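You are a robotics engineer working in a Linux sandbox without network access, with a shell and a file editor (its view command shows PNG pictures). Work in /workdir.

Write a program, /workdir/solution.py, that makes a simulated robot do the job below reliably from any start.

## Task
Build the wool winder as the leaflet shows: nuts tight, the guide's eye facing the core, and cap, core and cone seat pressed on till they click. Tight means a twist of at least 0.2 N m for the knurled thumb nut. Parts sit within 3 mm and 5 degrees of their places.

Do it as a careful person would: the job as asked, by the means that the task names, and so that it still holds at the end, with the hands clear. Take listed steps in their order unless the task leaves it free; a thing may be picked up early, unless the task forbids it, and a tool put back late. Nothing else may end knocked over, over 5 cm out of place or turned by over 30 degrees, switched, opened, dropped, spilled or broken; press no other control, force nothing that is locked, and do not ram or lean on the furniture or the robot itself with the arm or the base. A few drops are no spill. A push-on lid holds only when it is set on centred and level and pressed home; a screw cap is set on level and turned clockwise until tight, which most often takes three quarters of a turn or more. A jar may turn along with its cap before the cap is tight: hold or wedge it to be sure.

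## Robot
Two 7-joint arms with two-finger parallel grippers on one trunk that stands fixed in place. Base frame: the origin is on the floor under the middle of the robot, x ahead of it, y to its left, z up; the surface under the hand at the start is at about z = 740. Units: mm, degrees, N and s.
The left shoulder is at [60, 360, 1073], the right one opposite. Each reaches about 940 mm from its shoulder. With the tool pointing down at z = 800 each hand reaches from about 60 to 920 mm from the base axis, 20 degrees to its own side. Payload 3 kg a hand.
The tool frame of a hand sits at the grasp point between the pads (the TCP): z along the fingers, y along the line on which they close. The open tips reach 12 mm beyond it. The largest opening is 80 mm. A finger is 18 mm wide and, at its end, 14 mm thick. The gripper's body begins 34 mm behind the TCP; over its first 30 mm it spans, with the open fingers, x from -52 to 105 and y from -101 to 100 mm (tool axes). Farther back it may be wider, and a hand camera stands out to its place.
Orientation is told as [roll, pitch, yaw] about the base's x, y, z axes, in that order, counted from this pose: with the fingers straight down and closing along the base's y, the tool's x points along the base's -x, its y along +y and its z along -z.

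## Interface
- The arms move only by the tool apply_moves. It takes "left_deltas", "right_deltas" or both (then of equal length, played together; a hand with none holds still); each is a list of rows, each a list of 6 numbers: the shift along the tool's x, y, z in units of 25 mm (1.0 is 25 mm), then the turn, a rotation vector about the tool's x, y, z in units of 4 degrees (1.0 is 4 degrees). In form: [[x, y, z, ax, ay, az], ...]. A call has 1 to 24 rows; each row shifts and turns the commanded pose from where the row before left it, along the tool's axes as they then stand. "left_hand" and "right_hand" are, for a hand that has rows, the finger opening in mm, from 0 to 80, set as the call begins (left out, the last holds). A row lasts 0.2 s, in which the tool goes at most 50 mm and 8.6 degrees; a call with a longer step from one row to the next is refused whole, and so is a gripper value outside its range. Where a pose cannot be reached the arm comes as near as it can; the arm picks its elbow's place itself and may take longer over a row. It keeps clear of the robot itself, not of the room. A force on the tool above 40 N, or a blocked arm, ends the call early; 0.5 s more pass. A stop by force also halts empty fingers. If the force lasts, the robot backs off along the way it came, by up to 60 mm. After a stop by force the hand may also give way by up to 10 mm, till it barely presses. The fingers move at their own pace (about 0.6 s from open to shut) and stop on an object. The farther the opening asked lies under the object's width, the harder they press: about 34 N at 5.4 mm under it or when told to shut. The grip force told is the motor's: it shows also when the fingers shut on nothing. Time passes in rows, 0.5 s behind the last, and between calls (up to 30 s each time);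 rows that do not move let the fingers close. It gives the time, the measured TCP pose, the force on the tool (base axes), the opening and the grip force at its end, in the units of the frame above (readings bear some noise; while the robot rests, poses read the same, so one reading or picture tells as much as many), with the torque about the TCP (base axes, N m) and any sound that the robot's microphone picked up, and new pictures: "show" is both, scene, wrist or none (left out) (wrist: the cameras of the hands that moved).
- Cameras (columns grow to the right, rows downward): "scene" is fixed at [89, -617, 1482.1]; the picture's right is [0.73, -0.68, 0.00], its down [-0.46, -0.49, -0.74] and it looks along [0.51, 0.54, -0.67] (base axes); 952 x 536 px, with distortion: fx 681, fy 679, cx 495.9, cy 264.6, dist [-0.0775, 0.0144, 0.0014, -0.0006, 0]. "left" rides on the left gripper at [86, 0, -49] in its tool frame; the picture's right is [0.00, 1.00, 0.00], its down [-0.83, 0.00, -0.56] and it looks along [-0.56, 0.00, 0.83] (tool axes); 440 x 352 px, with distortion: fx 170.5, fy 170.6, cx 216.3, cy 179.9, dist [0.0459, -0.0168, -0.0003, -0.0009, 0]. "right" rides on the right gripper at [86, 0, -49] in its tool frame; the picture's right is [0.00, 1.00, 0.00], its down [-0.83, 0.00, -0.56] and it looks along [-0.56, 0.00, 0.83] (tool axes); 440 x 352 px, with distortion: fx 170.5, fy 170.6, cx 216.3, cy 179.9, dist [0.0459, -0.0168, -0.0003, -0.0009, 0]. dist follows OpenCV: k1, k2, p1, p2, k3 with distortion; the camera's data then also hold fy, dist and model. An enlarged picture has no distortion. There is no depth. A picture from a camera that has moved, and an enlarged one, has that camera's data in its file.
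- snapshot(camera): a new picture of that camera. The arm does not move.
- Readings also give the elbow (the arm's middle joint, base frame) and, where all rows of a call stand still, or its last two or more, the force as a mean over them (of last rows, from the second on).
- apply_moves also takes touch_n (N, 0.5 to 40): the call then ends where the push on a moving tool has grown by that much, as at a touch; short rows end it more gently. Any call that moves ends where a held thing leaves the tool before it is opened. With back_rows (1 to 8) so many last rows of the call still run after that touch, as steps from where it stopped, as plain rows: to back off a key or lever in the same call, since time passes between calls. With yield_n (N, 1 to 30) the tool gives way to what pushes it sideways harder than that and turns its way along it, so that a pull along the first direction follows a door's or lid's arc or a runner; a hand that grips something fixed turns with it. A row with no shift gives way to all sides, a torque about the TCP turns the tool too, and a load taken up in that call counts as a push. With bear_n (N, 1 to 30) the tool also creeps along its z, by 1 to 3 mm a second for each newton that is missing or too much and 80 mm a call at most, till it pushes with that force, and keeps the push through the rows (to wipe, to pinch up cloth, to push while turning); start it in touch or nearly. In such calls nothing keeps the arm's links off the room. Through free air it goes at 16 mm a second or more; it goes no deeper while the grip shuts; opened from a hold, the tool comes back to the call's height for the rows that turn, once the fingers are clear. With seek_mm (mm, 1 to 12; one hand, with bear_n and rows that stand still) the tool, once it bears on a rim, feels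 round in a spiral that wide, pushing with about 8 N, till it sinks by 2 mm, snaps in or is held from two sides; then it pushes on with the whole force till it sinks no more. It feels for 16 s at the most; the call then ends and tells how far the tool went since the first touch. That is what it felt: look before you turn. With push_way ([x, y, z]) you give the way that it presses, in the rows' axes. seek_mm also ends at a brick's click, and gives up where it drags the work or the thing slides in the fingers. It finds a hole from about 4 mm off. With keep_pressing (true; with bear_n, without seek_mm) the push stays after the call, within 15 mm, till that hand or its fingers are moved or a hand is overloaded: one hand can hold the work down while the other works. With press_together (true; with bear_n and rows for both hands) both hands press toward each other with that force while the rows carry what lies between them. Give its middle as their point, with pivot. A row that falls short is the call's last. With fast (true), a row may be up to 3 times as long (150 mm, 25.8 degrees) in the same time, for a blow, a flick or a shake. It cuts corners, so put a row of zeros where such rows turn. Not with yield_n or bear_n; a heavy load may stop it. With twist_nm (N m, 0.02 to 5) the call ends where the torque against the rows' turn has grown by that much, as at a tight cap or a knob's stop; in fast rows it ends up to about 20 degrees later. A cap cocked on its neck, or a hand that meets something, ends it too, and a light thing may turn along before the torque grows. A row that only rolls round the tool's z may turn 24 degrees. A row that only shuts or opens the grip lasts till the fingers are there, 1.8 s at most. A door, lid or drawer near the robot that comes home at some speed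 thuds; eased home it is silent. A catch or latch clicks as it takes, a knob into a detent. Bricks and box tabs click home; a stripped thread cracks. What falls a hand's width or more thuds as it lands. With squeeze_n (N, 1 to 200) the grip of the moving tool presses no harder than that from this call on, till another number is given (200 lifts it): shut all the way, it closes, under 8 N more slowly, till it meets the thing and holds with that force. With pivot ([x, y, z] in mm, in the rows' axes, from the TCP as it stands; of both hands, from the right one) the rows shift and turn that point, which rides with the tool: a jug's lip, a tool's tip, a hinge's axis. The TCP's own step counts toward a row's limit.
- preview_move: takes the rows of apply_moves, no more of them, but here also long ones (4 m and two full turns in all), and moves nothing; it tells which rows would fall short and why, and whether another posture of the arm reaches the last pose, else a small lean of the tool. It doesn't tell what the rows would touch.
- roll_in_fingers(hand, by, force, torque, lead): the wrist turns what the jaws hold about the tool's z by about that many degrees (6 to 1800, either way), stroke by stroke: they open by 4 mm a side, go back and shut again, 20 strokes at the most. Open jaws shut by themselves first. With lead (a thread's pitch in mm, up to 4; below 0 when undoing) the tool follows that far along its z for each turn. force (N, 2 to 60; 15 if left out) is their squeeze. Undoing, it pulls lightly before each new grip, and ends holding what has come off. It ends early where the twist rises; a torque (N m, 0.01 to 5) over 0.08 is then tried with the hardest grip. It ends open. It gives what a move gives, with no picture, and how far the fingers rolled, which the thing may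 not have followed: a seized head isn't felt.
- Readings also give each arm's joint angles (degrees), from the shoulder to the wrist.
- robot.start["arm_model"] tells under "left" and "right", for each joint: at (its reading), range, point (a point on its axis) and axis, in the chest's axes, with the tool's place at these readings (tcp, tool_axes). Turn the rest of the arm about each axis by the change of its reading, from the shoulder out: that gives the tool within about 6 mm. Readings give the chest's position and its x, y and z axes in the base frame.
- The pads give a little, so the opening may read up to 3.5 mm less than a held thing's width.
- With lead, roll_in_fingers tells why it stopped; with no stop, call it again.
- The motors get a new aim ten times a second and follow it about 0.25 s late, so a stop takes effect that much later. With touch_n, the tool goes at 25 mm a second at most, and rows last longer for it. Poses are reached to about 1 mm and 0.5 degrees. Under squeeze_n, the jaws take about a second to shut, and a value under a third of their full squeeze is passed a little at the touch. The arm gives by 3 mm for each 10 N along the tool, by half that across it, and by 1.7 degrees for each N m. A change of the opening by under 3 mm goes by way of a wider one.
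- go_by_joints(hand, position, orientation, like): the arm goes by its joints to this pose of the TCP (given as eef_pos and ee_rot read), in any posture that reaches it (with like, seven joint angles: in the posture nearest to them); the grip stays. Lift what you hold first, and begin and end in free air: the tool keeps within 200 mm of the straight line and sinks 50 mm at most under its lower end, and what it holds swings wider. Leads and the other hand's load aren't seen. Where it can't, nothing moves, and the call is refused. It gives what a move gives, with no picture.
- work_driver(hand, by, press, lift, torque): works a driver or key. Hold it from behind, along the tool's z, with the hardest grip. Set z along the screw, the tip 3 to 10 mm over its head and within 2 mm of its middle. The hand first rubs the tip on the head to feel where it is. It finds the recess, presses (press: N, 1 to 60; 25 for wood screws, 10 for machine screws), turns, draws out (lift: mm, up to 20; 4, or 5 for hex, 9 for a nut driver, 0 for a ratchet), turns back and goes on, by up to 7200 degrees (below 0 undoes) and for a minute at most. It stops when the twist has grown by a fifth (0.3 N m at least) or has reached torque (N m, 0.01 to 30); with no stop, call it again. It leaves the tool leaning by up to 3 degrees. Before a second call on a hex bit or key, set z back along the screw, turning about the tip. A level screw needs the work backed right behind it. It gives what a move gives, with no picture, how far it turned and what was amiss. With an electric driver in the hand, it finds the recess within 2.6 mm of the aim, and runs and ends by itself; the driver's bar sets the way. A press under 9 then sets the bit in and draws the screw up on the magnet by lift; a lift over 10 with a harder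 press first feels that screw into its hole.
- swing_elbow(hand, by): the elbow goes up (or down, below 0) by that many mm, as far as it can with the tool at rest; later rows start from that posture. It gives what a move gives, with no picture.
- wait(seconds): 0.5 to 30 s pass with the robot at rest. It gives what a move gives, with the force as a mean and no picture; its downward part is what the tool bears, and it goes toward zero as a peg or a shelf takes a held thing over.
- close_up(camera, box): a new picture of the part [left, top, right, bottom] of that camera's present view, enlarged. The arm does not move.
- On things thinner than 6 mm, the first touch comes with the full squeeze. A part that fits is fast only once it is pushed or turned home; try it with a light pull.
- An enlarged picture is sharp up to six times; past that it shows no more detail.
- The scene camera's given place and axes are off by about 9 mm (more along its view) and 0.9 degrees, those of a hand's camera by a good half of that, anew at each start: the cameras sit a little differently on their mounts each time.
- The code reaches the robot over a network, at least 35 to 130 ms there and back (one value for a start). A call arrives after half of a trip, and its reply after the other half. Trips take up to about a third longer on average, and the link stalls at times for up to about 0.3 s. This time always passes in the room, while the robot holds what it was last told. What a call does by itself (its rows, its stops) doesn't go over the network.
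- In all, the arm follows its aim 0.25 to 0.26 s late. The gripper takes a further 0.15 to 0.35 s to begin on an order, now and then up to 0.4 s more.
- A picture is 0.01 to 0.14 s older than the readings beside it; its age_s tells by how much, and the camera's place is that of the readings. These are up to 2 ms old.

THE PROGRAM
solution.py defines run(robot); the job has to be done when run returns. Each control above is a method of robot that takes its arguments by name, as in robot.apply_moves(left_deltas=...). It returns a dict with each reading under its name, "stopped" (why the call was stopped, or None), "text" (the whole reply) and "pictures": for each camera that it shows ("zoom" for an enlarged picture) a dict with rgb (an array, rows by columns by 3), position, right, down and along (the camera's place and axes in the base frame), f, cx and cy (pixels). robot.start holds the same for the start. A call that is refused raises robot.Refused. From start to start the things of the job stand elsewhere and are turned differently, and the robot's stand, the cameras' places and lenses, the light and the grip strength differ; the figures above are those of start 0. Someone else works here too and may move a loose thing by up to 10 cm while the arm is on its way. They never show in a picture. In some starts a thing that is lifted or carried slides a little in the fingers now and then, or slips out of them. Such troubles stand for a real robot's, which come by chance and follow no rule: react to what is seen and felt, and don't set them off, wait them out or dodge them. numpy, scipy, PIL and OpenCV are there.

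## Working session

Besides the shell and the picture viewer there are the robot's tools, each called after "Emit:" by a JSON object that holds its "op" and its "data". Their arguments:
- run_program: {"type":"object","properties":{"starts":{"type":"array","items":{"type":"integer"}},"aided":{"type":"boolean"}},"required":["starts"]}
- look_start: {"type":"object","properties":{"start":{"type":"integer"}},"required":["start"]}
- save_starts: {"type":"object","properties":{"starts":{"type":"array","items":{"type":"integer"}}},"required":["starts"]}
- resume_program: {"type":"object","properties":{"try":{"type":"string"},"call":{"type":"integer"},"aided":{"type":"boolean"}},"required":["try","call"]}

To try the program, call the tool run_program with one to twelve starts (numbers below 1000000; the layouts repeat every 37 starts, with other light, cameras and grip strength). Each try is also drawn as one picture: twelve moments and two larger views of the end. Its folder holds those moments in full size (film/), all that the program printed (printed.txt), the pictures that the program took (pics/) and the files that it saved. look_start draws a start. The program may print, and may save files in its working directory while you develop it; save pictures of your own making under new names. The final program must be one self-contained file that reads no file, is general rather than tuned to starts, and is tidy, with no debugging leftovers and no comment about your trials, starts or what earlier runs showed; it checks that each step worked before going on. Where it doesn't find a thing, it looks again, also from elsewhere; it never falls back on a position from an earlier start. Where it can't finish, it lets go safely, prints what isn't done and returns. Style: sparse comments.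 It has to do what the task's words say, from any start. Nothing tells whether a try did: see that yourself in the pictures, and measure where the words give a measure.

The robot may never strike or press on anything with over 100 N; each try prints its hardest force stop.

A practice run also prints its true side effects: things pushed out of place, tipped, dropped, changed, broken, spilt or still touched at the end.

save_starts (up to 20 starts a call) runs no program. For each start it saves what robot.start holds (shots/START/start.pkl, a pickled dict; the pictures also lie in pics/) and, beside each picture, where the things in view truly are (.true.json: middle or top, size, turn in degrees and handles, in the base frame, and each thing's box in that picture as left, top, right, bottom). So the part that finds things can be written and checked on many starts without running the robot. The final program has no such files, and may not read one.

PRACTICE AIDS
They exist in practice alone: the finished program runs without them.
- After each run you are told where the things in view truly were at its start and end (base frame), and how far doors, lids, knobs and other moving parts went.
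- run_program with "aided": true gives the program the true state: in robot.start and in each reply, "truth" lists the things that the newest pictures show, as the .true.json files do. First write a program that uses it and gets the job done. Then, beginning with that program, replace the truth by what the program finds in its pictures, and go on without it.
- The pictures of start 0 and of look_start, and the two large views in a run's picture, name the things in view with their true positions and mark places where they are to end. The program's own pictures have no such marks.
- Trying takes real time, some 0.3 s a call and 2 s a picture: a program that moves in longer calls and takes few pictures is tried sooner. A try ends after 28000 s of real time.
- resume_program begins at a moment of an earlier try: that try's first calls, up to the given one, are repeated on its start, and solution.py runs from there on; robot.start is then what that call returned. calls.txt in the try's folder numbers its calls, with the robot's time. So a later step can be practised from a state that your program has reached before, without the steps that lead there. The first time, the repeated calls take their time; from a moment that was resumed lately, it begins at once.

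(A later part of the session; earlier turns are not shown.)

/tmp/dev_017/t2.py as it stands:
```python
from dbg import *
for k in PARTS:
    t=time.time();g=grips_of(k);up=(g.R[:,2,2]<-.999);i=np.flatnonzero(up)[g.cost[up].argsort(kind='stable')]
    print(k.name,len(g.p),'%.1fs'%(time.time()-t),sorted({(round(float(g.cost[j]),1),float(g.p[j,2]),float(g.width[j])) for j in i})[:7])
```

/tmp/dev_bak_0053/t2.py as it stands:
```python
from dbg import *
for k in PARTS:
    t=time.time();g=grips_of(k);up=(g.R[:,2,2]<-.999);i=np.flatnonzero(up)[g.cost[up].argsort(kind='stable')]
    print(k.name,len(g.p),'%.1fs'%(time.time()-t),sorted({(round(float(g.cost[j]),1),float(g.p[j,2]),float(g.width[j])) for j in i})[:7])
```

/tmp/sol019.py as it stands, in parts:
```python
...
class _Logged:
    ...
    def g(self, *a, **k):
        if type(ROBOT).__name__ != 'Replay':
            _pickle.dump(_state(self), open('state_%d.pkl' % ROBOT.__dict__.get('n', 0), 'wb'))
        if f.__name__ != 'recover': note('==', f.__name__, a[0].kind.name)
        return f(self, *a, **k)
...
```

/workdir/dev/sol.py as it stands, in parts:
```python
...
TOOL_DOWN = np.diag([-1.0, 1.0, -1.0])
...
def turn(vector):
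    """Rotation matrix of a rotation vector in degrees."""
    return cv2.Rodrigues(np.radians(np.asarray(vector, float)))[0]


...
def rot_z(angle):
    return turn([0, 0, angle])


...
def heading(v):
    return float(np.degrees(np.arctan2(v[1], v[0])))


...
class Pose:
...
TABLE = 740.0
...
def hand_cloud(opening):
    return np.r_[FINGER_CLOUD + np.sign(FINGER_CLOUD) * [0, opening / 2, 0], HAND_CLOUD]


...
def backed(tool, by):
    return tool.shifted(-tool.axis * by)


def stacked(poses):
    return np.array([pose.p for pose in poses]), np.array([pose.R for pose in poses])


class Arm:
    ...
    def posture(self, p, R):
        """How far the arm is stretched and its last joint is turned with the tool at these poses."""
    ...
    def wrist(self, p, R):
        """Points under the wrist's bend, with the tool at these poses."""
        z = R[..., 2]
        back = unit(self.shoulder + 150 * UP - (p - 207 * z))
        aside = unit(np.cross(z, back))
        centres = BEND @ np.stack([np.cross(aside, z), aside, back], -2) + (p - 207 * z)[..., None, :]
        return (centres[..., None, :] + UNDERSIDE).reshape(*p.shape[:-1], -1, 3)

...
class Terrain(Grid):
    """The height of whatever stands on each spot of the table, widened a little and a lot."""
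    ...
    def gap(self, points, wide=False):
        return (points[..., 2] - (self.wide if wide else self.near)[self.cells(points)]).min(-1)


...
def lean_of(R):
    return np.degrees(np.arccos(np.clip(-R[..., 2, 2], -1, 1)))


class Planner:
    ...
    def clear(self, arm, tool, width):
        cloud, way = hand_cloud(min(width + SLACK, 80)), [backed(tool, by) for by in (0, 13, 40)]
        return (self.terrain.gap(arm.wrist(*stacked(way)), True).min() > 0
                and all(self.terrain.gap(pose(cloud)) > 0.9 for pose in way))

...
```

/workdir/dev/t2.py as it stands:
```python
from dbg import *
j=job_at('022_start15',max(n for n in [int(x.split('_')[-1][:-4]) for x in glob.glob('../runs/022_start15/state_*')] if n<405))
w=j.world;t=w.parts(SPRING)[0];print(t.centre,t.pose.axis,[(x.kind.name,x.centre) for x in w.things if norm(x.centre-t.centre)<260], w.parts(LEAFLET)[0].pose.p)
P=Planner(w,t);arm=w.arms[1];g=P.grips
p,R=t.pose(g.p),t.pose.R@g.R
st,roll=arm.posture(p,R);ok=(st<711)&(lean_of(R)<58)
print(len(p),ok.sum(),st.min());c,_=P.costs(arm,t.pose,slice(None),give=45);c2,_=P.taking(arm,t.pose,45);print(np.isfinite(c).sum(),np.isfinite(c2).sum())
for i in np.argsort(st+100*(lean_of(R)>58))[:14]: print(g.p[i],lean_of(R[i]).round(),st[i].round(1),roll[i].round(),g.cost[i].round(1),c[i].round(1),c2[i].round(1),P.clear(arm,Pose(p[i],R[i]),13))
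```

```bash
cd /workdir/dev; export OMP_NUM_THREADS=1 OPENBLAS_NUM_THREADS=1; cat >> t2.py <<'E'
print('---')
def culprit(pts,wide):
    out=[]
    for x in w.things:
        if x is not t:
            gp=Terrain([x]).gap(pts,wide)
            if gp<5 and gp<pts[:,2].min()-TABLE-0.1: out.append((x.kind.name,round(float(gp),1)))
    return out,round(pts[:,2].min()-TABLE,1)
for i in np.argsort(c+g.cost)[:8]:
    tool=Pose(p[i],R[i]);print(g.p[i],lean_of(R[i]).round(),heading(tool.axis).round(),st[i].round(1),roll[i].round(),c[i].round(1),c2[i].round(1),P.clear(arm,tool,13),culprit(arm.wrist(tool.p,tool.R),True),culprit(tool(hand_cloud(25)),False))
print('finite taking')
for i in np.argsort(c2+g.cost)[:11]:
    tool=Pose(p[i],R[i]);print(g.p[i],lean_of(R[i]).round(),heading(tool.axis).round(),st[i].round(1),roll[i].round(),c[i].round(1),c2[i].round(1),P.clear(arm,tool,13),culprit(arm.wrist(tool.p,tool.R),True),culprit(tool(hand_cloud(25)),False))
E
python t2.py | sed -n '/---/,$p'
```

```text
---Traceback (most recent call last):
  File "/workdir/dev/t2.py", line 18, in <module>
    tool=Pose(p[i],R[i]);print(g.p[i],lean_of(R[i]).round(),heading(tool.axis).round(),st[i].round(1),roll[i].round(),c[i].round(1),c2[i].round(1),P.clear(arm,tool,13),culprit(arm.wrist(tool.p,tool.R),True),culprit(tool(hand_cloud(25)),False))
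                                                            ^^^^^^^^^^^^^^^^^^^^^^^^
AttributeError: 'float' object has no attribute 'round'
```

```bash
cd /workdir/dev; export OMP_NUM_THREADS=1 OPENBLAS_NUM_THREADS=1; sed -i 's/heading(tool.axis).round()/round(heading(tool.axis))/g' t2.py; python t2.py | sed -n '/---/,$p' | sed 's/np.float64//g'
```

```text
---
[-6.76 -1.81 19.  ] 40.0 15 703.9 -197.0 9.9 9.9 False ([], (52.6)) ([('leaflet', -6.7)], (4.0))
[-6.76 -1.81 22.  ] 40.0 15 703.0 -197.0 9.3 9.3 False ([], (55.6)) ([('leaflet', -3.7)], (7.0))
[-9.66 -2.59 19.  ] 40.0 15 701.0 -197.0 9.1 9.2 False ([], (52.5)) ([('leaflet', 2.2)], (4.0))
[-3.46 -2.   19.  ] 40.0 30 710.8 134.0 11.7 12.2 False ([], (49.3)) ([('leaflet', -67.9)], (4.0))
[-3.46 -2.   22.  ] 40.0 30 709.9 134.0 11.7 11.8 False ([], (52.3)) ([('leaflet', -64.9)], (7.0))
[-9.66 -2.59 16.  ] 40.0 15 701.9 -197.0 10.7 11.1 False ([], (49.5)) ([('leaflet', -0.8)], (1.0))
[-6.06 -3.5  19.  ] 40.0 30 708.1 134.0 11.5 12.0 False ([], (49.3)) ([('leaflet', -63.5)], (4.0))
[-3.86 -1.04 22.  ] 48.0 15 703.0 -205.0 12.1 inf False ([('rack', -4.0)], (23.7)) ([('leaflet', 4.2)], (7.3))
finite taking
[-6.76 -1.81 22.  ] 40.0 15 703.0 -197.0 9.3 9.3 False ([], (55.6)) ([('leaflet', -3.7)], (7.0))
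[-6.76 -1.81 19.  ] 40.0 15 703.9 -197.0 9.9 9.9 False ([], (52.6)) ([('leaflet', -6.7)], (4.0))
[-9.66 -2.59 19.  ] 40.0 15 701.0 -197.0 9.1 9.2 False ([], (52.5)) ([('leaflet', 2.2)], (4.0))
[-3.46 -2.   19.  ] 40.0 30 710.8 134.0 11.7 12.2 False ([], (49.3)) ([('leaflet', -67.9)], (4.0))
[-3.46 -2.   22.  ] 40.0 30 709.9 134.0 11.7 11.8 False ([], (52.3)) ([('leaflet', -64.9)], (7.0))
[-9.66 -2.59 16.  ] 40.0 15 701.9 -197.0 10.7 11.1 False ([], (49.5)) ([('leaflet', -0.8)], (1.0))
[-6.06 -3.5  19.  ] 40.0 30 708.1 134.0 11.5 12.0 False ([], (49.3)) ([('leaflet', -63.5)], (4.0))
[-6.06 -3.5  22.  ] 40.0 30 707.3 134.0 11.4 11.5 False ([], (52.3)) ([('leaflet', -60.5)], (7.0))
[-8.66 -5.   19.  ] 40.0 30 705.5 134.0 11.3 11.7 False ([], (49.3)) ([('leaflet', -50.2)], (4.0))
[-6.06 -3.5  16.  ] 40.0 30 709.0 134.0 13.0 13.9 False ([], (46.3)) ([('leaflet', -66.5)], (1.0))
[-8.66 -5.   16.  ] 40.0 30 706.4 133.0 12.8 13.6 False ([], (46.3)) ([('leaflet', -53.2)], (1.0))
```

```bash
cd /workdir/dev; export OMP_NUM_THREADS=1 OPENBLAS_NUM_THREADS=1; head -4 t2.py > t3.py; cat >> t3.py <<'E'
T=P.terrain;cloud=hand_cloud(25);o=t.pose.p
for off,z in((10,19),(7,20),(4,21)):
  print('off',off,'z',z,' (stretch, hand gap, wrist wide, roll)')
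  for lean in(36,40,44,48,52):
    row=[]
    for h in(4,8,12,16,20):
        R=rot_z(h+180)@turn([0,lean,0])@TOOL_DOWN;tool=Pose(o+rot_z(h)@[-off,0,z],R)
        way=[backed(tool,b) for b in(0,13,40)];s,r=arm.posture(tool.p,tool.R)
        row.append('%3.0f %5.1f %5.1f %4.0f'%(s,min(T.gap(x(cloud)) for x in way),T.gap(arm.wrist(*stacked(way)),True).min(),r))
    print(lean,' | '.join(row))
E
python t3.py | tail -19; cat old22/loads.out
```

```text
[ 930.28 -242.34  748.8 ] [-0.  0.  1.] [('rack', array([ 707.88, -355.59,  753.99])), ('tension disc', array([ 817.56, -144.52,  744.61])), ('tension spring', array([ 930.28, -242.34,  748.8 ]))] [880.5  12.5 740. ]
off 10 z 19  (stretch, hand gap, wrist wide, roll)
36 704 -32.4  48.8 -172 | 704 -15.4  44.5 -181 | 704  -7.6  23.3 -189 | 705  -6.5  10.6 -197 | 705 -85.7   3.3 -204
40 701 -28.4  35.3 -171 | 701  -7.8  11.3 -181 | 701  -6.7  -0.3 -190 | 701   2.2 -19.3 -199 | 702 -67.9 -32.6 -208
44 699 -24.4  22.0 -169 | 699  -2.7  -5.2 -181 | 699   1.8 -35.9 -192 | 699   4.1 -47.6 -203 | 700   4.1 -59.2 -213
48 698  -7.7  -0.8 -166 | 698  -0.1 -37.4 -181 | 698   4.3 -56.0 -196 | 698   4.3 -67.9 -209 | 699   4.3 -56.8 -220
52 699  -1.0 -33.6 -161 | 699   4.5 -54.1 -182 | 699   4.5 -60.9 -201 | 699   4.5 -27.0 -218 | 699   4.5 -24.3  130
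off 7 z 20  (stretch, hand gap, wrist wide, roll)
36 707 -35.9  49.7 -173 | 706 -18.8  45.5 -181 | 707 -14.4  42.5 -189 | 707 -93.6  14.9 -197 | 708 -89.1   7.6 -204
40 703 -31.8  36.3 -171 | 703 -15.7  15.5 -181 | 703  -6.8   0.8 -190 | 704  -5.7  -7.5 -199 | 704 -71.3 -24.7 -208
44 701 -32.3  22.9 -169 | 701  -7.3  -4.2 -181 | 701  -6.1 -28.9 -192 | 702   2.8 -44.8 -203 | 702   5.1 -53.5 -213
48 701 -28.4  -0.0 -167 | 701  -3.6 -30.5 -181 | 701   2.2 -54.8 -196 | 701   5.3 -66.6 -209 | 701   5.3 -55.6 -220
52 702 -24.7 -20.3 -162 | 702  -0.0 -53.1 -182 | 702   5.5 -59.6 -201 | 701   5.5 -25.9 -217 | 701   5.5 -25.5  130
off 4 z 21  (stretch, hand gap, wrist wide, roll)
36 709 -43.7  54.7 -173 | 709 -27.7  46.5 -181 | 709 -17.8  43.5 -189 | 710 -101.4  41.8 -196 | 710 -92.6  13.0 -204
40 706 -39.7  37.2 -171 | 706 -19.2  31.7 -181 | 706 -13.6   3.5 -190 | 706  -9.1  -6.4 -199 | 707 -74.8 -12.9 -208
44 704 -35.7  23.9 -170 | 704 -15.2  -3.2 -181 | 704  -6.3 -15.8 -192 | 704  -5.1 -40.4 -203 | 705   3.8 -50.8 -213
48 703 -31.9   2.4 -167 | 703  -7.0 -18.9 -181 | 703  -5.7 -52.0 -195 | 703   3.2 -47.4 -208 | 703   6.3 -54.5 -219
52 704 -32.6 -19.7 -162 | 704  -3.4 -50.4 -182 | 704   2.4 -58.3 -201 | 704   6.5 -24.9 -217 | 704   6.5 -24.6  131
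022_start10 18 558 559
022_start13 19 567 568
```

```bash
cd /workdir/dev; wc -l m_*.py; ps aux | grep python | head; cat old22/loads.out | tail; cat m_geo.py m_arm.py
```

```text
   226 m_arm.py
   229 m_geo.py
   689 m_job.py
   204 m_models.py
   279 m_vision.py
   551 m_world.py
  2178 total
agent     6966  0.0  0.0   4320  2628 ?        S    02:59   0:00 grep python
022_start10 18 558 559
022_start13 19 567 568
import contextlib
import copy
import functools
import itertools
from collections import namedtuple

import cv2
import numpy as np
from scipy import ndimage
from scipy.spatial import ConvexHull
from scipy.spatial.transform import Rotation

UP = np.array([0.0, 0.0, 1.0])
TOOL_DOWN = np.diag([-1.0, 1.0, -1.0])


# ---------------------------------------------------------------- geometry

def norm(v):
    return float(np.sqrt(np.dot(v, v)))


def unit(v):
    v = np.asarray(v, float)
    return v / np.sqrt((v * v).sum(-1, keepdims=True) + 1e-18)


def turn(vector):
    """Rotation matrix of a rotation vector in degrees."""
    return cv2.Rodrigues(np.radians(np.asarray(vector, float)))[0]


def turn_of(R):
    return np.degrees(Rotation.from_matrix(R).as_rotvec())


def rot_z(angle):
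    return turn([0, 0, angle])


def by_first(entry):
    return entry[0]


def wrap(angle, period=360.0):
    return (angle + period / 2) % period - period / 2


def heading(v):
    return float(np.degrees(np.arctan2(v[1], v[0])))


def angle_between(a, b):
    return float(np.degrees(np.arccos(np.clip(unit(a) @ unit(b), -1, 1))))


def swing(a, b):
    """The least rotation that takes direction a to direction b."""
    axis = np.cross(a, b)
    if norm(axis) < 1e-9:
        axis = np.cross(a, [0.6, 0.8, 0.1])
    return turn(unit(axis) * angle_between(a, b))


class Pose:
    def __init__(self, p=(0, 0, 0), R=None):
        self.p = np.array(p, float)
        self.R = np.eye(3) if R is None else np.array(R, float)

    def __matmul__(self, other):
        return Pose(self(other.p), self.R @ other.R)

    def __call__(self, points):
        return np.asarray(points, float) @ self.R.T + self.p

    @property
    def inv(self):
        return Pose(-self.R.T @ self.p, self.R.T)

    @property
    def axis(self):
        return self.R[:, 2]

    @property
    def yaw(self):
        return heading(self.R[:, 0])

    def shifted(self, d):
        return Pose(self.p + d, self.R)

    def raised(self, dz):
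        return self.shifted(UP * dz)

    def turned(self, vector, about=None):
        about = self.p if about is None else about
        Q = turn(vector)
        return Pose(about + Q @ (self.p - about), Q @ self.R)


def polygon(radius, sides, at=(0, 0), phase=0.0):
    a = np.radians(phase) + np.arange(sides) * 2 * np.pi / sides
    return np.c_[at[0] + radius * np.cos(a), at[1] + radius * np.sin(a)]


def rectangle(x0, x1, y0, y1):
    return np.array([[x0, y0], [x1, y0], [x1, y1], [x0, y1]], float)


def at_height(xy, z):
    return np.c_[xy, np.full(len(xy), float(z))]


def patch(a, b, c, d, step):
    across = np.linspace(0, 1, int(max(norm(b - a), norm(d - c)) / step) + 2)[:, None]
    along = np.linspace(0, 1, int(max(norm(c - a), norm(d - b)) / step) + 2)[:, None, None]
    return ((a + across * (b - a)) * (1 - along) + (c + across * (d - c)) * along).reshape(-1, 3)


def thinned(points, cell):
    return points[np.unique(np.round(points / cell) @ [1, 1e4, 1e8], return_index=True)[1]]


class Shape:
    """A body of convex pieces, with the edges that a camera sees on it."""

    def __init__(self):
        self.points, self.tangents, self.cones, self.pieces = [], [], [], []

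    def line(self, a, b, n=6):
        a, b = np.array(a, float), np.array(b, float)
        self.points.append(a + np.outer((np.arange(n) + 0.5) / n, b - a))
        self.tangents.append(np.tile(unit(b - a), (n, 1)))
        return self

    def outline(self, xy, z, n=6):
        corners = at_height(xy, z)
        for a, b in zip(corners, np.roll(corners, -1, 0)):
            self.line(a, b, n)
        return self

    def ring(self, r, z, at=(0, 0), n=36):
        self.points.append(at_height(polygon(r, n, at), z))
        self.tangents.append(at_height(polygon(1, n, phase=90), 0))
        return self

    def solid(self, xy, z0, z1):
        self.pieces.append(np.r_[at_height(xy, z0), at_height(xy, z1)])
        return self

    def prism(self, xy, z0, z1, n=6, foot=True):
        self.outline(xy, z1, n)
        if foot:
            self.outline(xy, z0, n)
        for x, y in xy:
            self.line((x, y, z0), (x, y, z1), max(2, n // 2))
        return self.solid(xy, z0, z1)

    def cone(self, r0, z0, r1, z1, at=(0, 0), n=8):
        self.cones += [(r0, z0, r1, z1, *at, (k // 2 + 0.5) / n) for k in range(2 * n)]
        self.pieces.append(np.r_[at_height(polygon(r0, 20, at), z0), at_height(polygon(r1, 20, at), z1)])
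        return self

    def drum(self, r, z0, z1, at=(0, 0), n=36, foot=True):
        if foot:
            self.ring(r, z0, at, n)
        return self.ring(r, z1, at, n).cone(r, z0, r, z1, at, max(3, n // 5))

    def fixed_edges(self):
        return np.vstack(self.points), np.vstack(self.tangents)

    def edges(self, eye):
        """Points on the edges and on the outlines seen from the eye, and their tangents."""
        if not self.cones:
            return self.fixed_edges
        r0, z0, r1, z1, x, y, share = np.array(self.cones).T
        reach = r0 + (r1 - r0) * (eye[2] - z0) / (z1 - z0)
        spread = np.arccos(np.clip(reach / np.maximum(np.hypot(eye[0] - x, eye[1] - y), 1e-6), -1, 1))
        a = np.arctan2(eye[1] - y, eye[0] - x) + spread * np.resize([1, -1], len(x))
        low = np.stack([x + r0 * np.cos(a), y + r0 * np.sin(a), z0], 1)
        along = np.stack([(r1 - r0) * np.cos(a), (r1 - r0) * np.sin(a), z1 - z0], 1)
        tangents = unit(along) * (np.sin(spread) > 1e-3)[:, None]
        return np.r_[self.fixed_edges[0], low + share[:, None] * along], np.r_[self.fixed_edges[1], tangents]

    def faces(self):
        """The planes of all pieces, and where each piece's planes begin."""
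        planes = [np.unique(ConvexHull(piece).equations.round(3), axis=0) for piece in self.pieces]
        return np.vstack(planes).astype(np.float32), np.cumsum([0] + [len(p) for p in planes])

    def balls(self):
        centres = np.array([piece.mean(0) for piece in self.pieces])
        return centres, np.array([np.linalg.norm(p - c, axis=1).max() for p, c in zip(self.pieces, centres)])

    def corners(self):
        return np.vstack(self.pieces)

    def hides(self, points, eye, slack=0.25):
        hidden = np.zeros(len(points), bool)
        if not len(points) or not self.pieces:
            return hidden
        (planes, starts), (centres, radii) = self.faces, self.balls
        sight = points - eye
        toward = unit(sight) @ (centres - eye).T
        crossed = (toward ** 2 > ((centres - eye) ** 2).sum(1) - radii ** 2).any(0)
        far = planes[:, :3] @ eye + planes[:, 3] + slack
        scaled, sight = (planes[:, :3] / -far[:, None]).astype(np.float32), sight.T.astype(np.float32)
        for i in np.flatnonzero(crossed):
            w, front = scaled[starts[i]:starts[i + 1]] @ sight, far[starts[i]:starts[i + 1]] > 0
            hidden |= w[front].min(0, initial=1e9) > w[~front].max(0, initial=1)
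        return hidden

    def distance(self, points):
        """A lower bound of each point's distance from the body."""
        planes, starts = self.faces
        d = planes[:, :3] @ points.T.astype(np.float32) + planes[:, 3:]
        return np.min([d[a:b].max(0) for a, b in zip(starts, starts[1:])], 0)

    def cloud(self, step):
        """Points on the surface, about a step apart."""
        points = []
        for piece in self.pieces:
            low, high = np.split(piece, 2)
            for a, b, c, d in zip(low, np.roll(low, -1, 0), high, np.roll(high, -1, 0)):
                for face in ((a, b, c, d), (a, b, low.mean(0), low.mean(0)), (c, d, high.mean(0), high.mean(0))):
                    points.append(patch(*face, step))
        return thinned(np.vstack(points), 0.6 * step)


# ---------------------------------------------------------------- the arms

LENS = Pose([86, 0, -49], np.array([[0, 1, 0], [-0.829, 0, -0.559], [-0.559, 0, 0.829]]).T)
STRETCH = 711.0
ROLLS = (-197.0, 107.0)


class Trouble(Exception):
    """A step did not work; it may be tried again."""


class Slipped(Trouble):
    pass


class Blocked(Trouble):
    pass


def note(*words):
    pass


@functools.lru_cache(None)
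def fingers(opening):
    shape, h = Shape(), opening / 2
    for side in (1, -1):
        tip = rectangle(-9, 9, side * h, side * (h + 14.5))
        knuckle = rectangle(-10.5, 10.5, side * (h + 9), side * (h + 27.5))
        shape.solid(tip, -8, 12).solid(knuckle, -34, -22)
        shape.pieces.append(np.r_[at_height(knuckle, -22), at_height(tip, -8)])
    return shape


PALM = (Shape().solid(rectangle(-23, 23, -101, 101), -70, -34).solid(rectangle(-32, 32, -101, 101), -100, -55)
        .solid(rectangle(-56, -23, -17, 17), -90, -50).solid(rectangle(68, 116, -23, 23), -97, -44)
        .solid(rectangle(23, 68, -20, 20), -100, -62))
WRIST = Shape().solid(polygon(52, 12), -170, -100).solid(polygon(75, 12), -280, -170)
HAND_CLOUD = np.r_[PALM.cloud(8), WRIST.cloud(25)]
HAND_CLOUD = HAND_CLOUD[np.maximum(PALM.distance(HAND_CLOUD), -HAND_CLOUD[:, 2] - 101) > -1]
# balls that fill the wrist's bend and the forearm's end: outward from the tool's axis, aside, toward the elbow
BEND = np.array([(88, 10, 0), (88, -35, 0), (88, -80, 0), (78, 35, 0), (60, -100, 0), (105, -45, 0), (88, -20, 70)])
UNDERSIDE = np.r_[at_height(polygon(16, 4), -52), at_height(polygon(40, 9), -35)]
FINGER_CLOUD = np.r_[fingers(0).cloud(4.5), fingers(0).corners]
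FINGER_CLOUD = FINGER_CLOUD[np.abs(FINGER_CLOUD[:, 1]) > 3]


def hand_cloud(opening):
    return np.r_[FINGER_CLOUD + np.sign(FINGER_CLOUD) * [0, opening / 2, 0], HAND_CLOUD]


def pointing_down(p, yaw=0.0, pitch=0.0):
    return Pose(p, rot_z(yaw) @ turn([0, pitch, 0]) @ TOOL_DOWN)


def backed(tool, by):
    return tool.shifted(-tool.axis * by)


def stacked(poses):
    return np.array([pose.p for pose in poses]), np.array([pose.R for pose in poses])


class Arm:
    def __init__(self, robot, side):
        self.robot, self.side, self.sign = robot, side, 1 if side == 'left' else -1
        self.shoulder = np.array([60.0, 360.0 * self.sign, 1073.0])
        self.park = pointing_down([430, 480 * self.sign, 1030])
        self.camera, self.optics = Camera(), robot.start['pictures'][side]
        self.load = self.grip = self.base = None
        self.clicks = 0
        self.read(robot.start)
        self.aim, self.held_width = self.pose, 0.0

    def read(self, reply):
        def reading(name):
            return reply[f'{self.side}_{name}']

        R = Rotation.from_euler('xyz', reading('ee_rot'), degrees=True).as_matrix() @ TOOL_DOWN
        self.pose, self.joints = Pose(reading('eef_pos'), R), list(reading('joint angles'))
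        self.force, self.torque = np.array(reading('contact_force')), np.array(reading('wrist_torque'))
        self.width, self.text, self.stopped = reading('gripper_width'), reply['text'], reply['stopped']
        self.clicks += any(line.startswith('heard') and ('snap' in line or 'click' in line) for line in self.text.split('\n'))
        if self.load:
            self.load.pose = self.pose @ self.grip

    def posture(self, p, R):
        """How far the arm is stretched and its last joint is turned with the tool at these poses."""
        z = R[..., 2]
        back = self.shoulder - (p - 207 * z)
        along = (back * z).sum(-1)
        stretch = np.hypot(np.linalg.norm(back - along[..., None] * z, axis=-1) - 88, along)
        back = back + 150 * UP
        roll = self.sign * np.degrees(np.arctan2((back * R[..., 1]).sum(-1), (back * R[..., 0]).sum(-1)))
        return stretch, wrap(roll + 45) - 45

    def wrist(self, p, R):
        """Points under the wrist's bend, with the tool at these poses."""
        z = R[..., 2]
        back = unit(self.shoulder + 150 * UP - (p - 207 * z))
        aside = unit(np.cross(z, back))
        centres = BEND @ np.stack([np.cross(aside, z), aside, back], -2) + (p - 207 * z)[..., None, :]
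        return (centres[..., None, :] + UNDERSIDE).reshape(*p.shape[:-1], -1, 3)

    def strain(self, p, R, give=0.0):
        """Zero for easy poses, more near the arm's limits, infinite beyond them."""
        stretch, roll = self.posture(p, R)
        room = np.minimum(roll - ROLLS[0], ROLLS[1] - roll) - 20 * np.hypot(R[..., 0, 2], R[..., 1, 2])
        cost = np.maximum(stretch - 685, 0) / 12 + np.maximum(30 - room, 0) / 15
        return np.where((stretch < STRETCH) & (stretch > 230) & (room > -give), cost, np.inf)

    def effort(self, goal):
        """Roughly the seconds that it takes to get to a pose."""
        rolls = self.posture(*stacked([self.aim, goal]))[1]
        return max(norm(goal.p - self.aim.p) / 240, abs(rolls[1] - rolls[0]) / 42) / 3

    def glide(self, a, b):
        """Poses from a to b, rolling the way that the last joint allows."""
        lean = turn_of(swing(a.axis, b.axis))
        spin = Pose(R=(turn(lean) @ a.R).T @ b.R).yaw
        options = []
        for angle in (spin, spin - np.copysign(360, spin)):
            count = int(max(norm(b.p - a.p) / 8, np.hypot(angle, norm(lean)) / 2.5)) + 2
            poses = [Pose(a.p + t * (b.p - a.p), turn(t * lean) @ a.R @ rot_z(t * angle))
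                     for t in np.linspace(0, 1, count)]
            options.append((np.abs(np.diff(self.posture(*stacked(poses))[1])).max() > 90, abs(angle), poses))
        return min(options, key=lambda option: option[:2])[2]

    def rows(self, path, mm, degrees):
        """Rows along a path, none longer than given; a pose given twice is a stop at a corner."""
        rows, last, spent = [], self.aim, 0.0

        def step_to(pose):
            nonlocal last, spent
            rows.append(np.r_[last.inv(pose.p) / 25, turn_of(last.R.T @ pose.R) / 4].tolist())
            last, spent = pose, 0.0

        for a, b in zip([self.aim] + path, path):
            vector = turn_of(a.R.T @ b.R)
            length, done = max(norm(b.p - a.p) / mm, norm(vector) / degrees), 0.0
            while spent + length - done > 1:
                done += 1 - spent
                step_to(Pose(a.p + (b.p - a.p) * done / length, a.R @ turn(vector * done / length)))
            spent += length - done
            if a is b and spent:
                step_to(b)
                step_to(b)
        step_to(path[-1])
        return rows

    def play(self, rows, opening=None, **options):
        """Plays rows; tells whether they ran to their end."""
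        if opening is not None:
            options[f'{self.side}_hand'] = float(np.clip(opening, 0, 80))
        for i in range(0, len(rows), 24):
            self.read(self.robot.apply_moves(**{f'{self.side}_deltas': rows[i:i + 24]}, **options))
            for row in np.array(rows[i:i + 24]):
                self.aim = self.aim @ Pose(row[:3] * 25, turn(row[3:] * 4))
            cut_short = bool(self.stopped) or 'out of reach' in self.text
            if 'on the row' in self.text:
                self.aim = Pose(self.pose.p, self.aim.R if not np.any(np.array(rows)[:, 3:]) else self.pose.R)
            elif cut_short or 'bear_n' in options or 'yield_n' in options:
                self.aim = self.pose
            if self.load and self.width < max(self.held_width - 5, 2):
                raise Slipped(f'the {self.load.kind.name} left the fingers')
            if cut_short:
                return False
        return True

    def go(self, path, opening=None, mm=48.0, degrees=8.3, **options):
        path = path if isinstance(path, list) else [path]
        return self.play(self.rows(path, mm, degrees), opening, **options)

    def pause(self, rows=1, opening=None, **options):
        return self.play([[0.0] * 6] * rows, opening, **options)

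    def roll(self, angle, step=24.0, **options):
        count = int(abs(angle) / step) + 1
        return self.play([[0.0] * 5 + [float(angle) / count / 4]] * count, **options)

    def tighten(self, angle, torque):
        """Turns a nut by an angle at most, with the hardest grip; tells whether the twist rose to this torque."""
        self.read(self.robot.roll_in_fingers(hand=self.side, by=int(angle), force=60, torque=torque, lead=1.0))
        note('  tighten', torque, [x for x in self.text.split('\n') if x.startswith(('fingers', 'stopped', 'heard'))])
        self.rebase()
        return 'torque asked' in (self.stopped or '')

    def rebase(self):
        """Counts the next move from where the tool is, so that it makes up for the error so far."""
        self.aim = self.pose

    @property
    def wound(self):
        return abs(self.joints[0]) > 110 or max(abs(self.joints[2]), abs(self.joints[4])) > 70

    def unwind(self):
        """Goes by the joints to the parking place, with the elbow straight up."""
        like = [18.0 * self.sign, -25.0, 0.0, 148.0, 0.0, 57.0, 18.0 * self.sign]
        self.read(self.robot.go_by_joints(hand=self.side, position=self.park.p.tolist(), orientation=[0.0] * 3, like=like))
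        self.rebase()

    def would_reach(self, *goals):
        path = [pose for a, b in zip((self.aim,) + goals, goals) for pose in self.glide(a, b)]
        stops = [self.aim] + path[len(path) % 20 or 1::len(path) // 20 + 1] + path[-1:]
        rows = [np.r_[a.inv(b.p) / 25, turn_of(a.R.T @ b.R) / 4].tolist() for a, b in zip(stops, stops[1:])]
        return 'would fall short' not in self.robot.preview_move(**{f'{self.side}_deltas': rows})['text']

    def picture(self, box):
        reply = self.robot.close_up(camera=self.side, box=[int(x) for x in box])
        return View(reply['pictures']['zoom'], self.camera, (fingers(round(self.width)), self.pose))

    def look(self, points, margin=8.0):
        """An enlarged picture that holds these points."""
        q = (self.pose @ LENS @ Pose(self.camera.mount[:3], turn(self.camera.mount[3:6]))).inv(points)
        depth = np.maximum(q[:, 2:], 20)
        flat = q[:, :2] / depth
        r2 = np.minimum((flat ** 2).sum(1, keepdims=True), 2)
        f, (k1, k2) = self.optics['f'], self.optics['dist'][:2]
        pixels = f * flat * (1 + k1 * r2 + k2 * r2 ** 2) + [self.optics['cx'], self.optics['cy']]
        size = np.array(self.optics['rgb'].shape[1::-1])
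        low, high = (np.clip(x, 0, size) for x in (pixels.min(0), pixels.max(0)))
        extent = size * np.clip(((high - low + 2 * f * margin / depth.mean()) / size).max(), 1 / 5.5, 1)
        corner = np.clip((low + high - extent) / 2, 0, size - extent)
        return self.picture(np.r_[corner, corner + extent])
```

```bash
cd /workdir/dev; cat m_models.py
```

```text
# ---------------------------------------------------------------- the winder's parts

TABLE = 740.0
PLATE = 12.0
STUD_1, AXLE_A, AXLE_B, AXLE_C, STUD_2 = (-55, 0), (0, 0), (60.7, 0), (97.3, 0), (151.2, 0)
PEG, TENSION_STUD, SOCKET = (231.6, 0), (186.3, -65.3), (97.3, -70.3)
BASE_OUTLINE = rectangle(-84.1, 265.8, -94.8, 44.3)
COVER_OUTLINE = rectangle(-70.3, 166.4, -26.1, 26.1)
LABEL = rectangle(-58.9, 45.6, -84.5, -62.1)

# where the fingers can close: a line from z0 to z1, the width there and the ways to close
Hold = namedtuple('Hold', 'z0 z1 width at turns', defaults=((0, 0), tuple(range(0, 360, 15))))


class Kind:
    def __init__(self, name, shape, colours='', holds=(), count=1, period=0, tone=(0, 9), flips=False,
                 clarity=1.0, step=3.5):
        self.name, self.shape, self.holds, self.count = name, shape, holds, count
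        self.colours, self.trim = (names.split() for names in colours.partition('+')[::2])
        self.period, self.tone, self.flips, self.clarity = period, tone, flips, clarity
        self.round = period < 180
        self.corners, self.cloud = shape.corners, shape.cloud(step)
        self.middle = (self.corners.min(0) + self.corners.max(0)) / 2
        self.radius = np.linalg.norm(self.corners - self.middle, axis=1).max()
        self.height = self.corners[:, 2].max()
        sides = np.sort(np.ptp(self.corners, axis=0))
        self.areas = 0.6 * sides[0] * sides[1], sides[1] * sides[2]

    def resting(self, R, level=TABLE):
        return Pose([0, 0, level - (self.corners @ R[2]).min()], R)

    def mass(self):
        weights = [ConvexHull(piece).volume for piece in self.shape.pieces]
        return np.average([piece.mean(0) for piece in self.shape.pieces], 0, weights)

    def rests(self):
        """The ways in which it can lie on a flat surface, the usual one first."""
        hull, mass = ConvexHull(self.corners), self.mass
        ups = []
        for face, corners in zip(hull.equations, self.corners[hull.simplices]):
            foot = mass - face[:3] * (face[:3] @ mass + face[3])
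            share = np.linalg.lstsq(np.r_[corners.T, [[1, 1, 1]]], np.r_[foot, 1], rcond=None)[0]
            up = np.array([np.hypot(*face[:2]), 0, -face[2]]) if self.round else -face[:3]
            if share.min() > -0.12 and all(angle_between(up, other) > 9 for other in ups):
                ups.append(up)
        return [swing(up, UP) for up in sorted(ups, key=lambda up: -up[2]) if not (self.flips and up[2] < -0.5)]


def tube(radius, height, bore):
    return Shape().drum(radius, 0, height).ring(bore, height, n=24)


def gear(teeth, tip, hub, hexagon):
    shape = Shape().solid(polygon(tip - 2, 24), 0, 10)
    for k in range(teeth):
        Q = rot_z(360 * k / teeth)
        for side in (1, -1):
            shape.line(Q @ [tip - 3.2, side * 1.58, 10], Q @ [tip - 0.3, side * 0.83, 10], 2)
        shape.line(Q @ [tip, -0.83, 10], Q @ [tip, 0.83, 10], 1)
    if hexagon:
        return shape.drum(hub, 10, 32).prism(polygon(9.35, 6, phase=30), 32, 44).ring(4.05, 44, n=24)
    return shape.drum(hub, 10, 22).ring(4.05, 22, n=24)


def spring_shape():
    shape = tube(6.55, 17.6, 4.7)
    for k in range(5):
        shape.ring(6.55, 1.6 + 3.2 * k, n=18)
    return shape


def cover_shape():
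    shape = Shape().prism(COVER_OUTLINE, 0, 6, 30)
    for at, r in ((STUD_1, 3.47), (AXLE_A, 11.57), (AXLE_B, 4.44), (AXLE_C, 11.57), (STUD_2, 3.47)):
        shape.ring(r, 6, at, 24)
    return shape


def crank_shape():
    knob = (44.3, 0)
    shape = tube(14.42, 23.9, 4.3).prism(rectangle(12, 51.6, -7.5, 7.5), 17.5, 23.2, 12)
    shape.cone(5.6, 23.2, 10, 32, knob, 3).cone(10, 32, 10, 56.1, knob)
    return shape.cone(10, 56.1, 8, 57.5, knob, 2).ring(8, 57.5, knob, 24)


def guide_shape():
    shape = Shape().prism(rectangle(-7.45, 7.45, -7.45, 7.45), 18.7, 47.3, 12).cone(2.4, 47.3, 2.4, 90, n=24)
    shape.solid(rectangle(-5, 5, -5, 5), 0, 18.7)
    eye, forward = np.array([0, 0, 103.5]), turn([90, 0, 0])
    for r in (13.6, 8.1):
        shape.points.append(at_height(polygon(r, 24), 0) @ forward.T + eye)
        shape.tangents.append(at_height(polygon(1, 24, phase=90), 0) @ forward.T)
    outer, inner = polygon(13.3, 10), polygon(8.8, 10)
    for k in range(10):
        sector = np.array([outer[k - 1], outer[k], inner[k], inner[k - 1]])
        shape.pieces.append(np.r_[at_height(sector, -2.4), at_height(sector, 2.4)] @ forward.T + eye)
    return shape


def fittings_shape():
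    shape = Shape().outline(LABEL, PLATE - 0.3, 20).solid(LABEL, PLATE - 1, PLATE - 0.6)
    for at, r, top in ((STUD_1, 3, 59.1), (AXLE_A, 4, 79.7), (AXLE_B, 4, 45.6), (AXLE_C, 4, 55.6),
                       (STUD_2, 3, 59.1), (PEG, 5, 25.2), (TENSION_STUD, 3, 75.1)):
        shape.cone(r, PLATE, r, top - 0.4, at, 12).ring(r - 1.15, top, at, 14)
    for at in (AXLE_A, AXLE_B, AXLE_C):
        shape.ring(6.85, 13.6, at, 20).solid(polygon(6.85, 10, at), PLATE, 13.4)
    shape.drum(10.9, PLATE, 23.7, TENSION_STUD).prism(rectangle(-11, 11, -11, 11) + SOCKET, PLATE, 29.6)
    shape.outline(rectangle(-5.35, 5.35, -5.35, 5.35) + SOCKET, 29.6)
    return shape.solid(rectangle(-108, -84, -39, -11), 0, 8).solid(rectangle(266, 290, -39, -11), 0, 8)


def rack_shape():
    shape = Shape().prism(rectangle(-30.1, 30.1, -20.3, 147), 0, 7, 20).prism(rectangle(-11, 11, -11, 11), 7, 25)
    shape.drum(2.4, 7, 20, (0, 39), 12).drum(3.65, 7, 28, (0, 80.5), 12)
    return shape.prism(rectangle(-14, 14, 121, 130.5), 7, 24)


def stand_shape():
    shape = Shape().solid(rectangle(-28, 132, -5, 5), 0, 14)
    return shape.solid(rectangle(-34.5, -21.5, -35, 35), 0, 14).solid(rectangle(125.5, 138.5, -35, 35), 0, 14)


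def leaflet_shape():
    shape = Shape()
    shape.pieces.append(np.r_[at_height(rectangle(-212, 212, -2, 200), 0),
                              at_height(rectangle(-212, 212, 130, 200), 275)])
    return shape


BLACK, GREY, WHITE = (0, 0.62), (0.35, 1.6), (0.7, 9)
WHITE_GEAR = Kind('white gear', gear(36, 37.85, 11, True), 'plain', [Hold(11, 32, 22)], period=60, tone=WHITE)
YELLOW_GEAR = Kind('yellow gear', gear(24, 25.8, 9, False), 'yellow', [Hold(11, 22, 18), Hold(0, 10, 51)],
                   period=15)
ORANGE_GEAR = Kind('orange gear', gear(12, 13.8, 11, True), 'red wood', [Hold(11, 32, 22), Hold(0, 10, 27)], period=60)
SPACER = Kind('spacer', tube(8, 25, 3.45), 'plain', [Hold(0, 25, 16)], 2, tone=BLACK, flips=True)
COVER = Kind('gear cover', cover_shape(), 'plain', [Hold(0, 6, 52.2, (u, 0), (0, 180)) for u in (48, 36, 60, 24, 76)],
             period=360, tone=WHITE, flips=True, step=5)
NUT = Kind('thumb nut', Shape().cone(7.6, 0, 7.6, 5.2, n=3).ring(7.6, 0).ring(3.1, 0, n=24).drum(13.35, 5.2, 16.2)
           .ring(3.3, 16.2, n=24), 'plain', [Hold(5.2, 16.2, 26.5)], 3, tone=GREY)
CRANK = Kind('crank', crank_shape(), 'red + plain', [Hold(0, 24, 29), Hold(32, 56, 20, (44.3, 0))], period=360)
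PLATTER = Kind('platter', Shape().drum(14.25, 0, 12.5).drum(26.9, 12.5, 20.85).drum(11.45, 20.85, 38.6)
               .cone(11.45, 38.6, 9.25, 41.3, n=2).ring(9.25, 41.3), 'plain',
               [Hold(22, 38.6, 23), Hold(0, 12, 28.5), Hold(12.5, 20.85, 54)], tone=BLACK)
CAP = Kind('axle cap', Shape().drum(8.95, 0, 13).cone(8.95, 13, 5, 16, n=3).ring(5, 16, n=24), 'plain',
           [Hold(0, 13, 18)], tone=BLACK)
CORE = Kind('core', Shape().drum(26, 0, 7.9).drum(16.9, 7.9, 20.1).cone(16.9, 20.1, 14.45, 80.4, n=20)
            .ring(14.45, 80.4).cone(14.45, 80.4, 12, 82, n=1), 'teal',
            [Hold(55, 80, 30), Hold(9, 40, 33.5), Hold(0, 7.9, 52)])
DISC = Kind('tension disc', Shape().solid(polygon(6, 12), 0, 9.05).drum(14, 1.2, 7.85).ring(3.55, 9.1, n=24),
            'plain', [Hold(1.2, 7.85, 28)], 2, tone=WHITE, flips=True)
SPRING = Kind('tension spring', spring_shape(), 'plain', [Hold(0, 17.6, 13)], tone=GREY, flips=True,
              clarity=0.7)
CONE = Kind('cone seat', Shape().drum(25, 0, 15.2).cone(25, 15.2, 23, 26.4, n=5).cone(23, 26.4, 14.45, 35.75, n=5)
            .ring(14.45, 35.75), 'plain', [Hold(0, 18, 50)], tone=GREY, clarity=0.8)
GUIDE = Kind('yarn guide', guide_shape(), 'green + plain',
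             [Hold(91, 116, 5.4, (0, 0), (0, 180)), Hold(19, 47, 15, (0, 0), (0, 90, 180, 270))], period=180)
SOCKET_RIM = Kind('socket', Shape().outline(polygon(9.75, 6, phase=30), 0, 14).solid(polygon(14, 6), 1, 2), period=60)
FITTINGS = fittings_shape()
BASE = Kind('base', fittings_shape().outline(BASE_OUTLINE, PLATE - 0.8, 60).solid(BASE_OUTLINE, 0, PLATE - 0.6),
            'blue', period=360, step=4)
RACK = Kind('rack', rack_shape(), 'wood', period=360, step=5)
STAND = Kind('stand', stand_shape(), 'wood', period=360, step=5)
LEAFLET = Kind('leaflet', leaflet_shape(), 'plain blue teal green red yellow wood', period=360, step=5)
WALL = Kind('wall', Shape().solid(rectangle(-950, 950, 200, 215), 699, 700), step=5)
PARTS = (WHITE_GEAR, YELLOW_GEAR, ORANGE_GEAR, SPACER, COVER, NUT, CRANK, PLATTER, CAP, CORE, DISC, SPRING, CONE,
         GUIDE)


def alikes(kind):
    return next((group for group in ((NUT, DISC), (SPACER, CAP, SPRING)) if kind in group), (kind,))


class Seat:
    """A part's place on the base: its height there, and the height at which it first meets the work."""

    def __init__(self, kind, at, height, entry, finish=None, drop=0.0):
        self.kind, self.at, self.height, self.entry, self.finish, self.drop = kind, at, height, entry, finish, drop
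        self.thing, self.done = None, False

    def covers(self, other):
        under_cover = other.at[1] == 0 and other.at != PEG
        return self.height > other.height and (self.at == other.at or other.height <= 37 <= self.height
                                               and under_cover and self.at[1] == 0)


def leaflet_steps():
    return [Seat(WHITE_GEAR, AXLE_A, 14, 79.7), Seat(YELLOW_GEAR, AXLE_B, 14, 45.6), Seat(ORANGE_GEAR, AXLE_C, 14, 55.6),
            Seat(SPACER, STUD_1, 12, 59.1), Seat(SPACER, STUD_2, 12, 59.1), Seat(COVER, AXLE_A, 37, 79.7),
            Seat(NUT, STUD_1, 43, 59.1, 'screw'), Seat(NUT, STUD_2, 43, 59.1, 'screw'),
            Seat(CRANK, AXLE_A, 46, 79.7), Seat(PLATTER, AXLE_C, 46, 58),
            Seat(CAP, AXLE_A, 70.5, 79.7, 'press'), Seat(CORE, AXLE_C, 67, 87.3, 'press'),
            Seat(DISC, TENSION_STUD, 24, 75.1, drop=6.5), Seat(DISC, TENSION_STUD, 33, 75.1),
            Seat(SPRING, TENSION_STUD, 42, 75.1), Seat(NUT, TENSION_STUD, 59.6, 75.1, 'screw'),
            Seat(CONE, PEG, 12, 25.2, 'press'), Seat(GUIDE, SOCKET, 12, 29.6)]


# the gear whose turn decides how a part must be turned, and the part's step: a tooth or a side of the hexagon
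KEYED = {YELLOW_GEAR: (WHITE_GEAR, 15), ORANGE_GEAR: (YELLOW_GEAR, 30), CRANK: (WHITE_GEAR, 60),
         PLATTER: (ORANGE_GEAR, 60)}
TOOTH = {WHITE_GEAR: 10, YELLOW_GEAR: 15, ORANGE_GEAR: 30}
```

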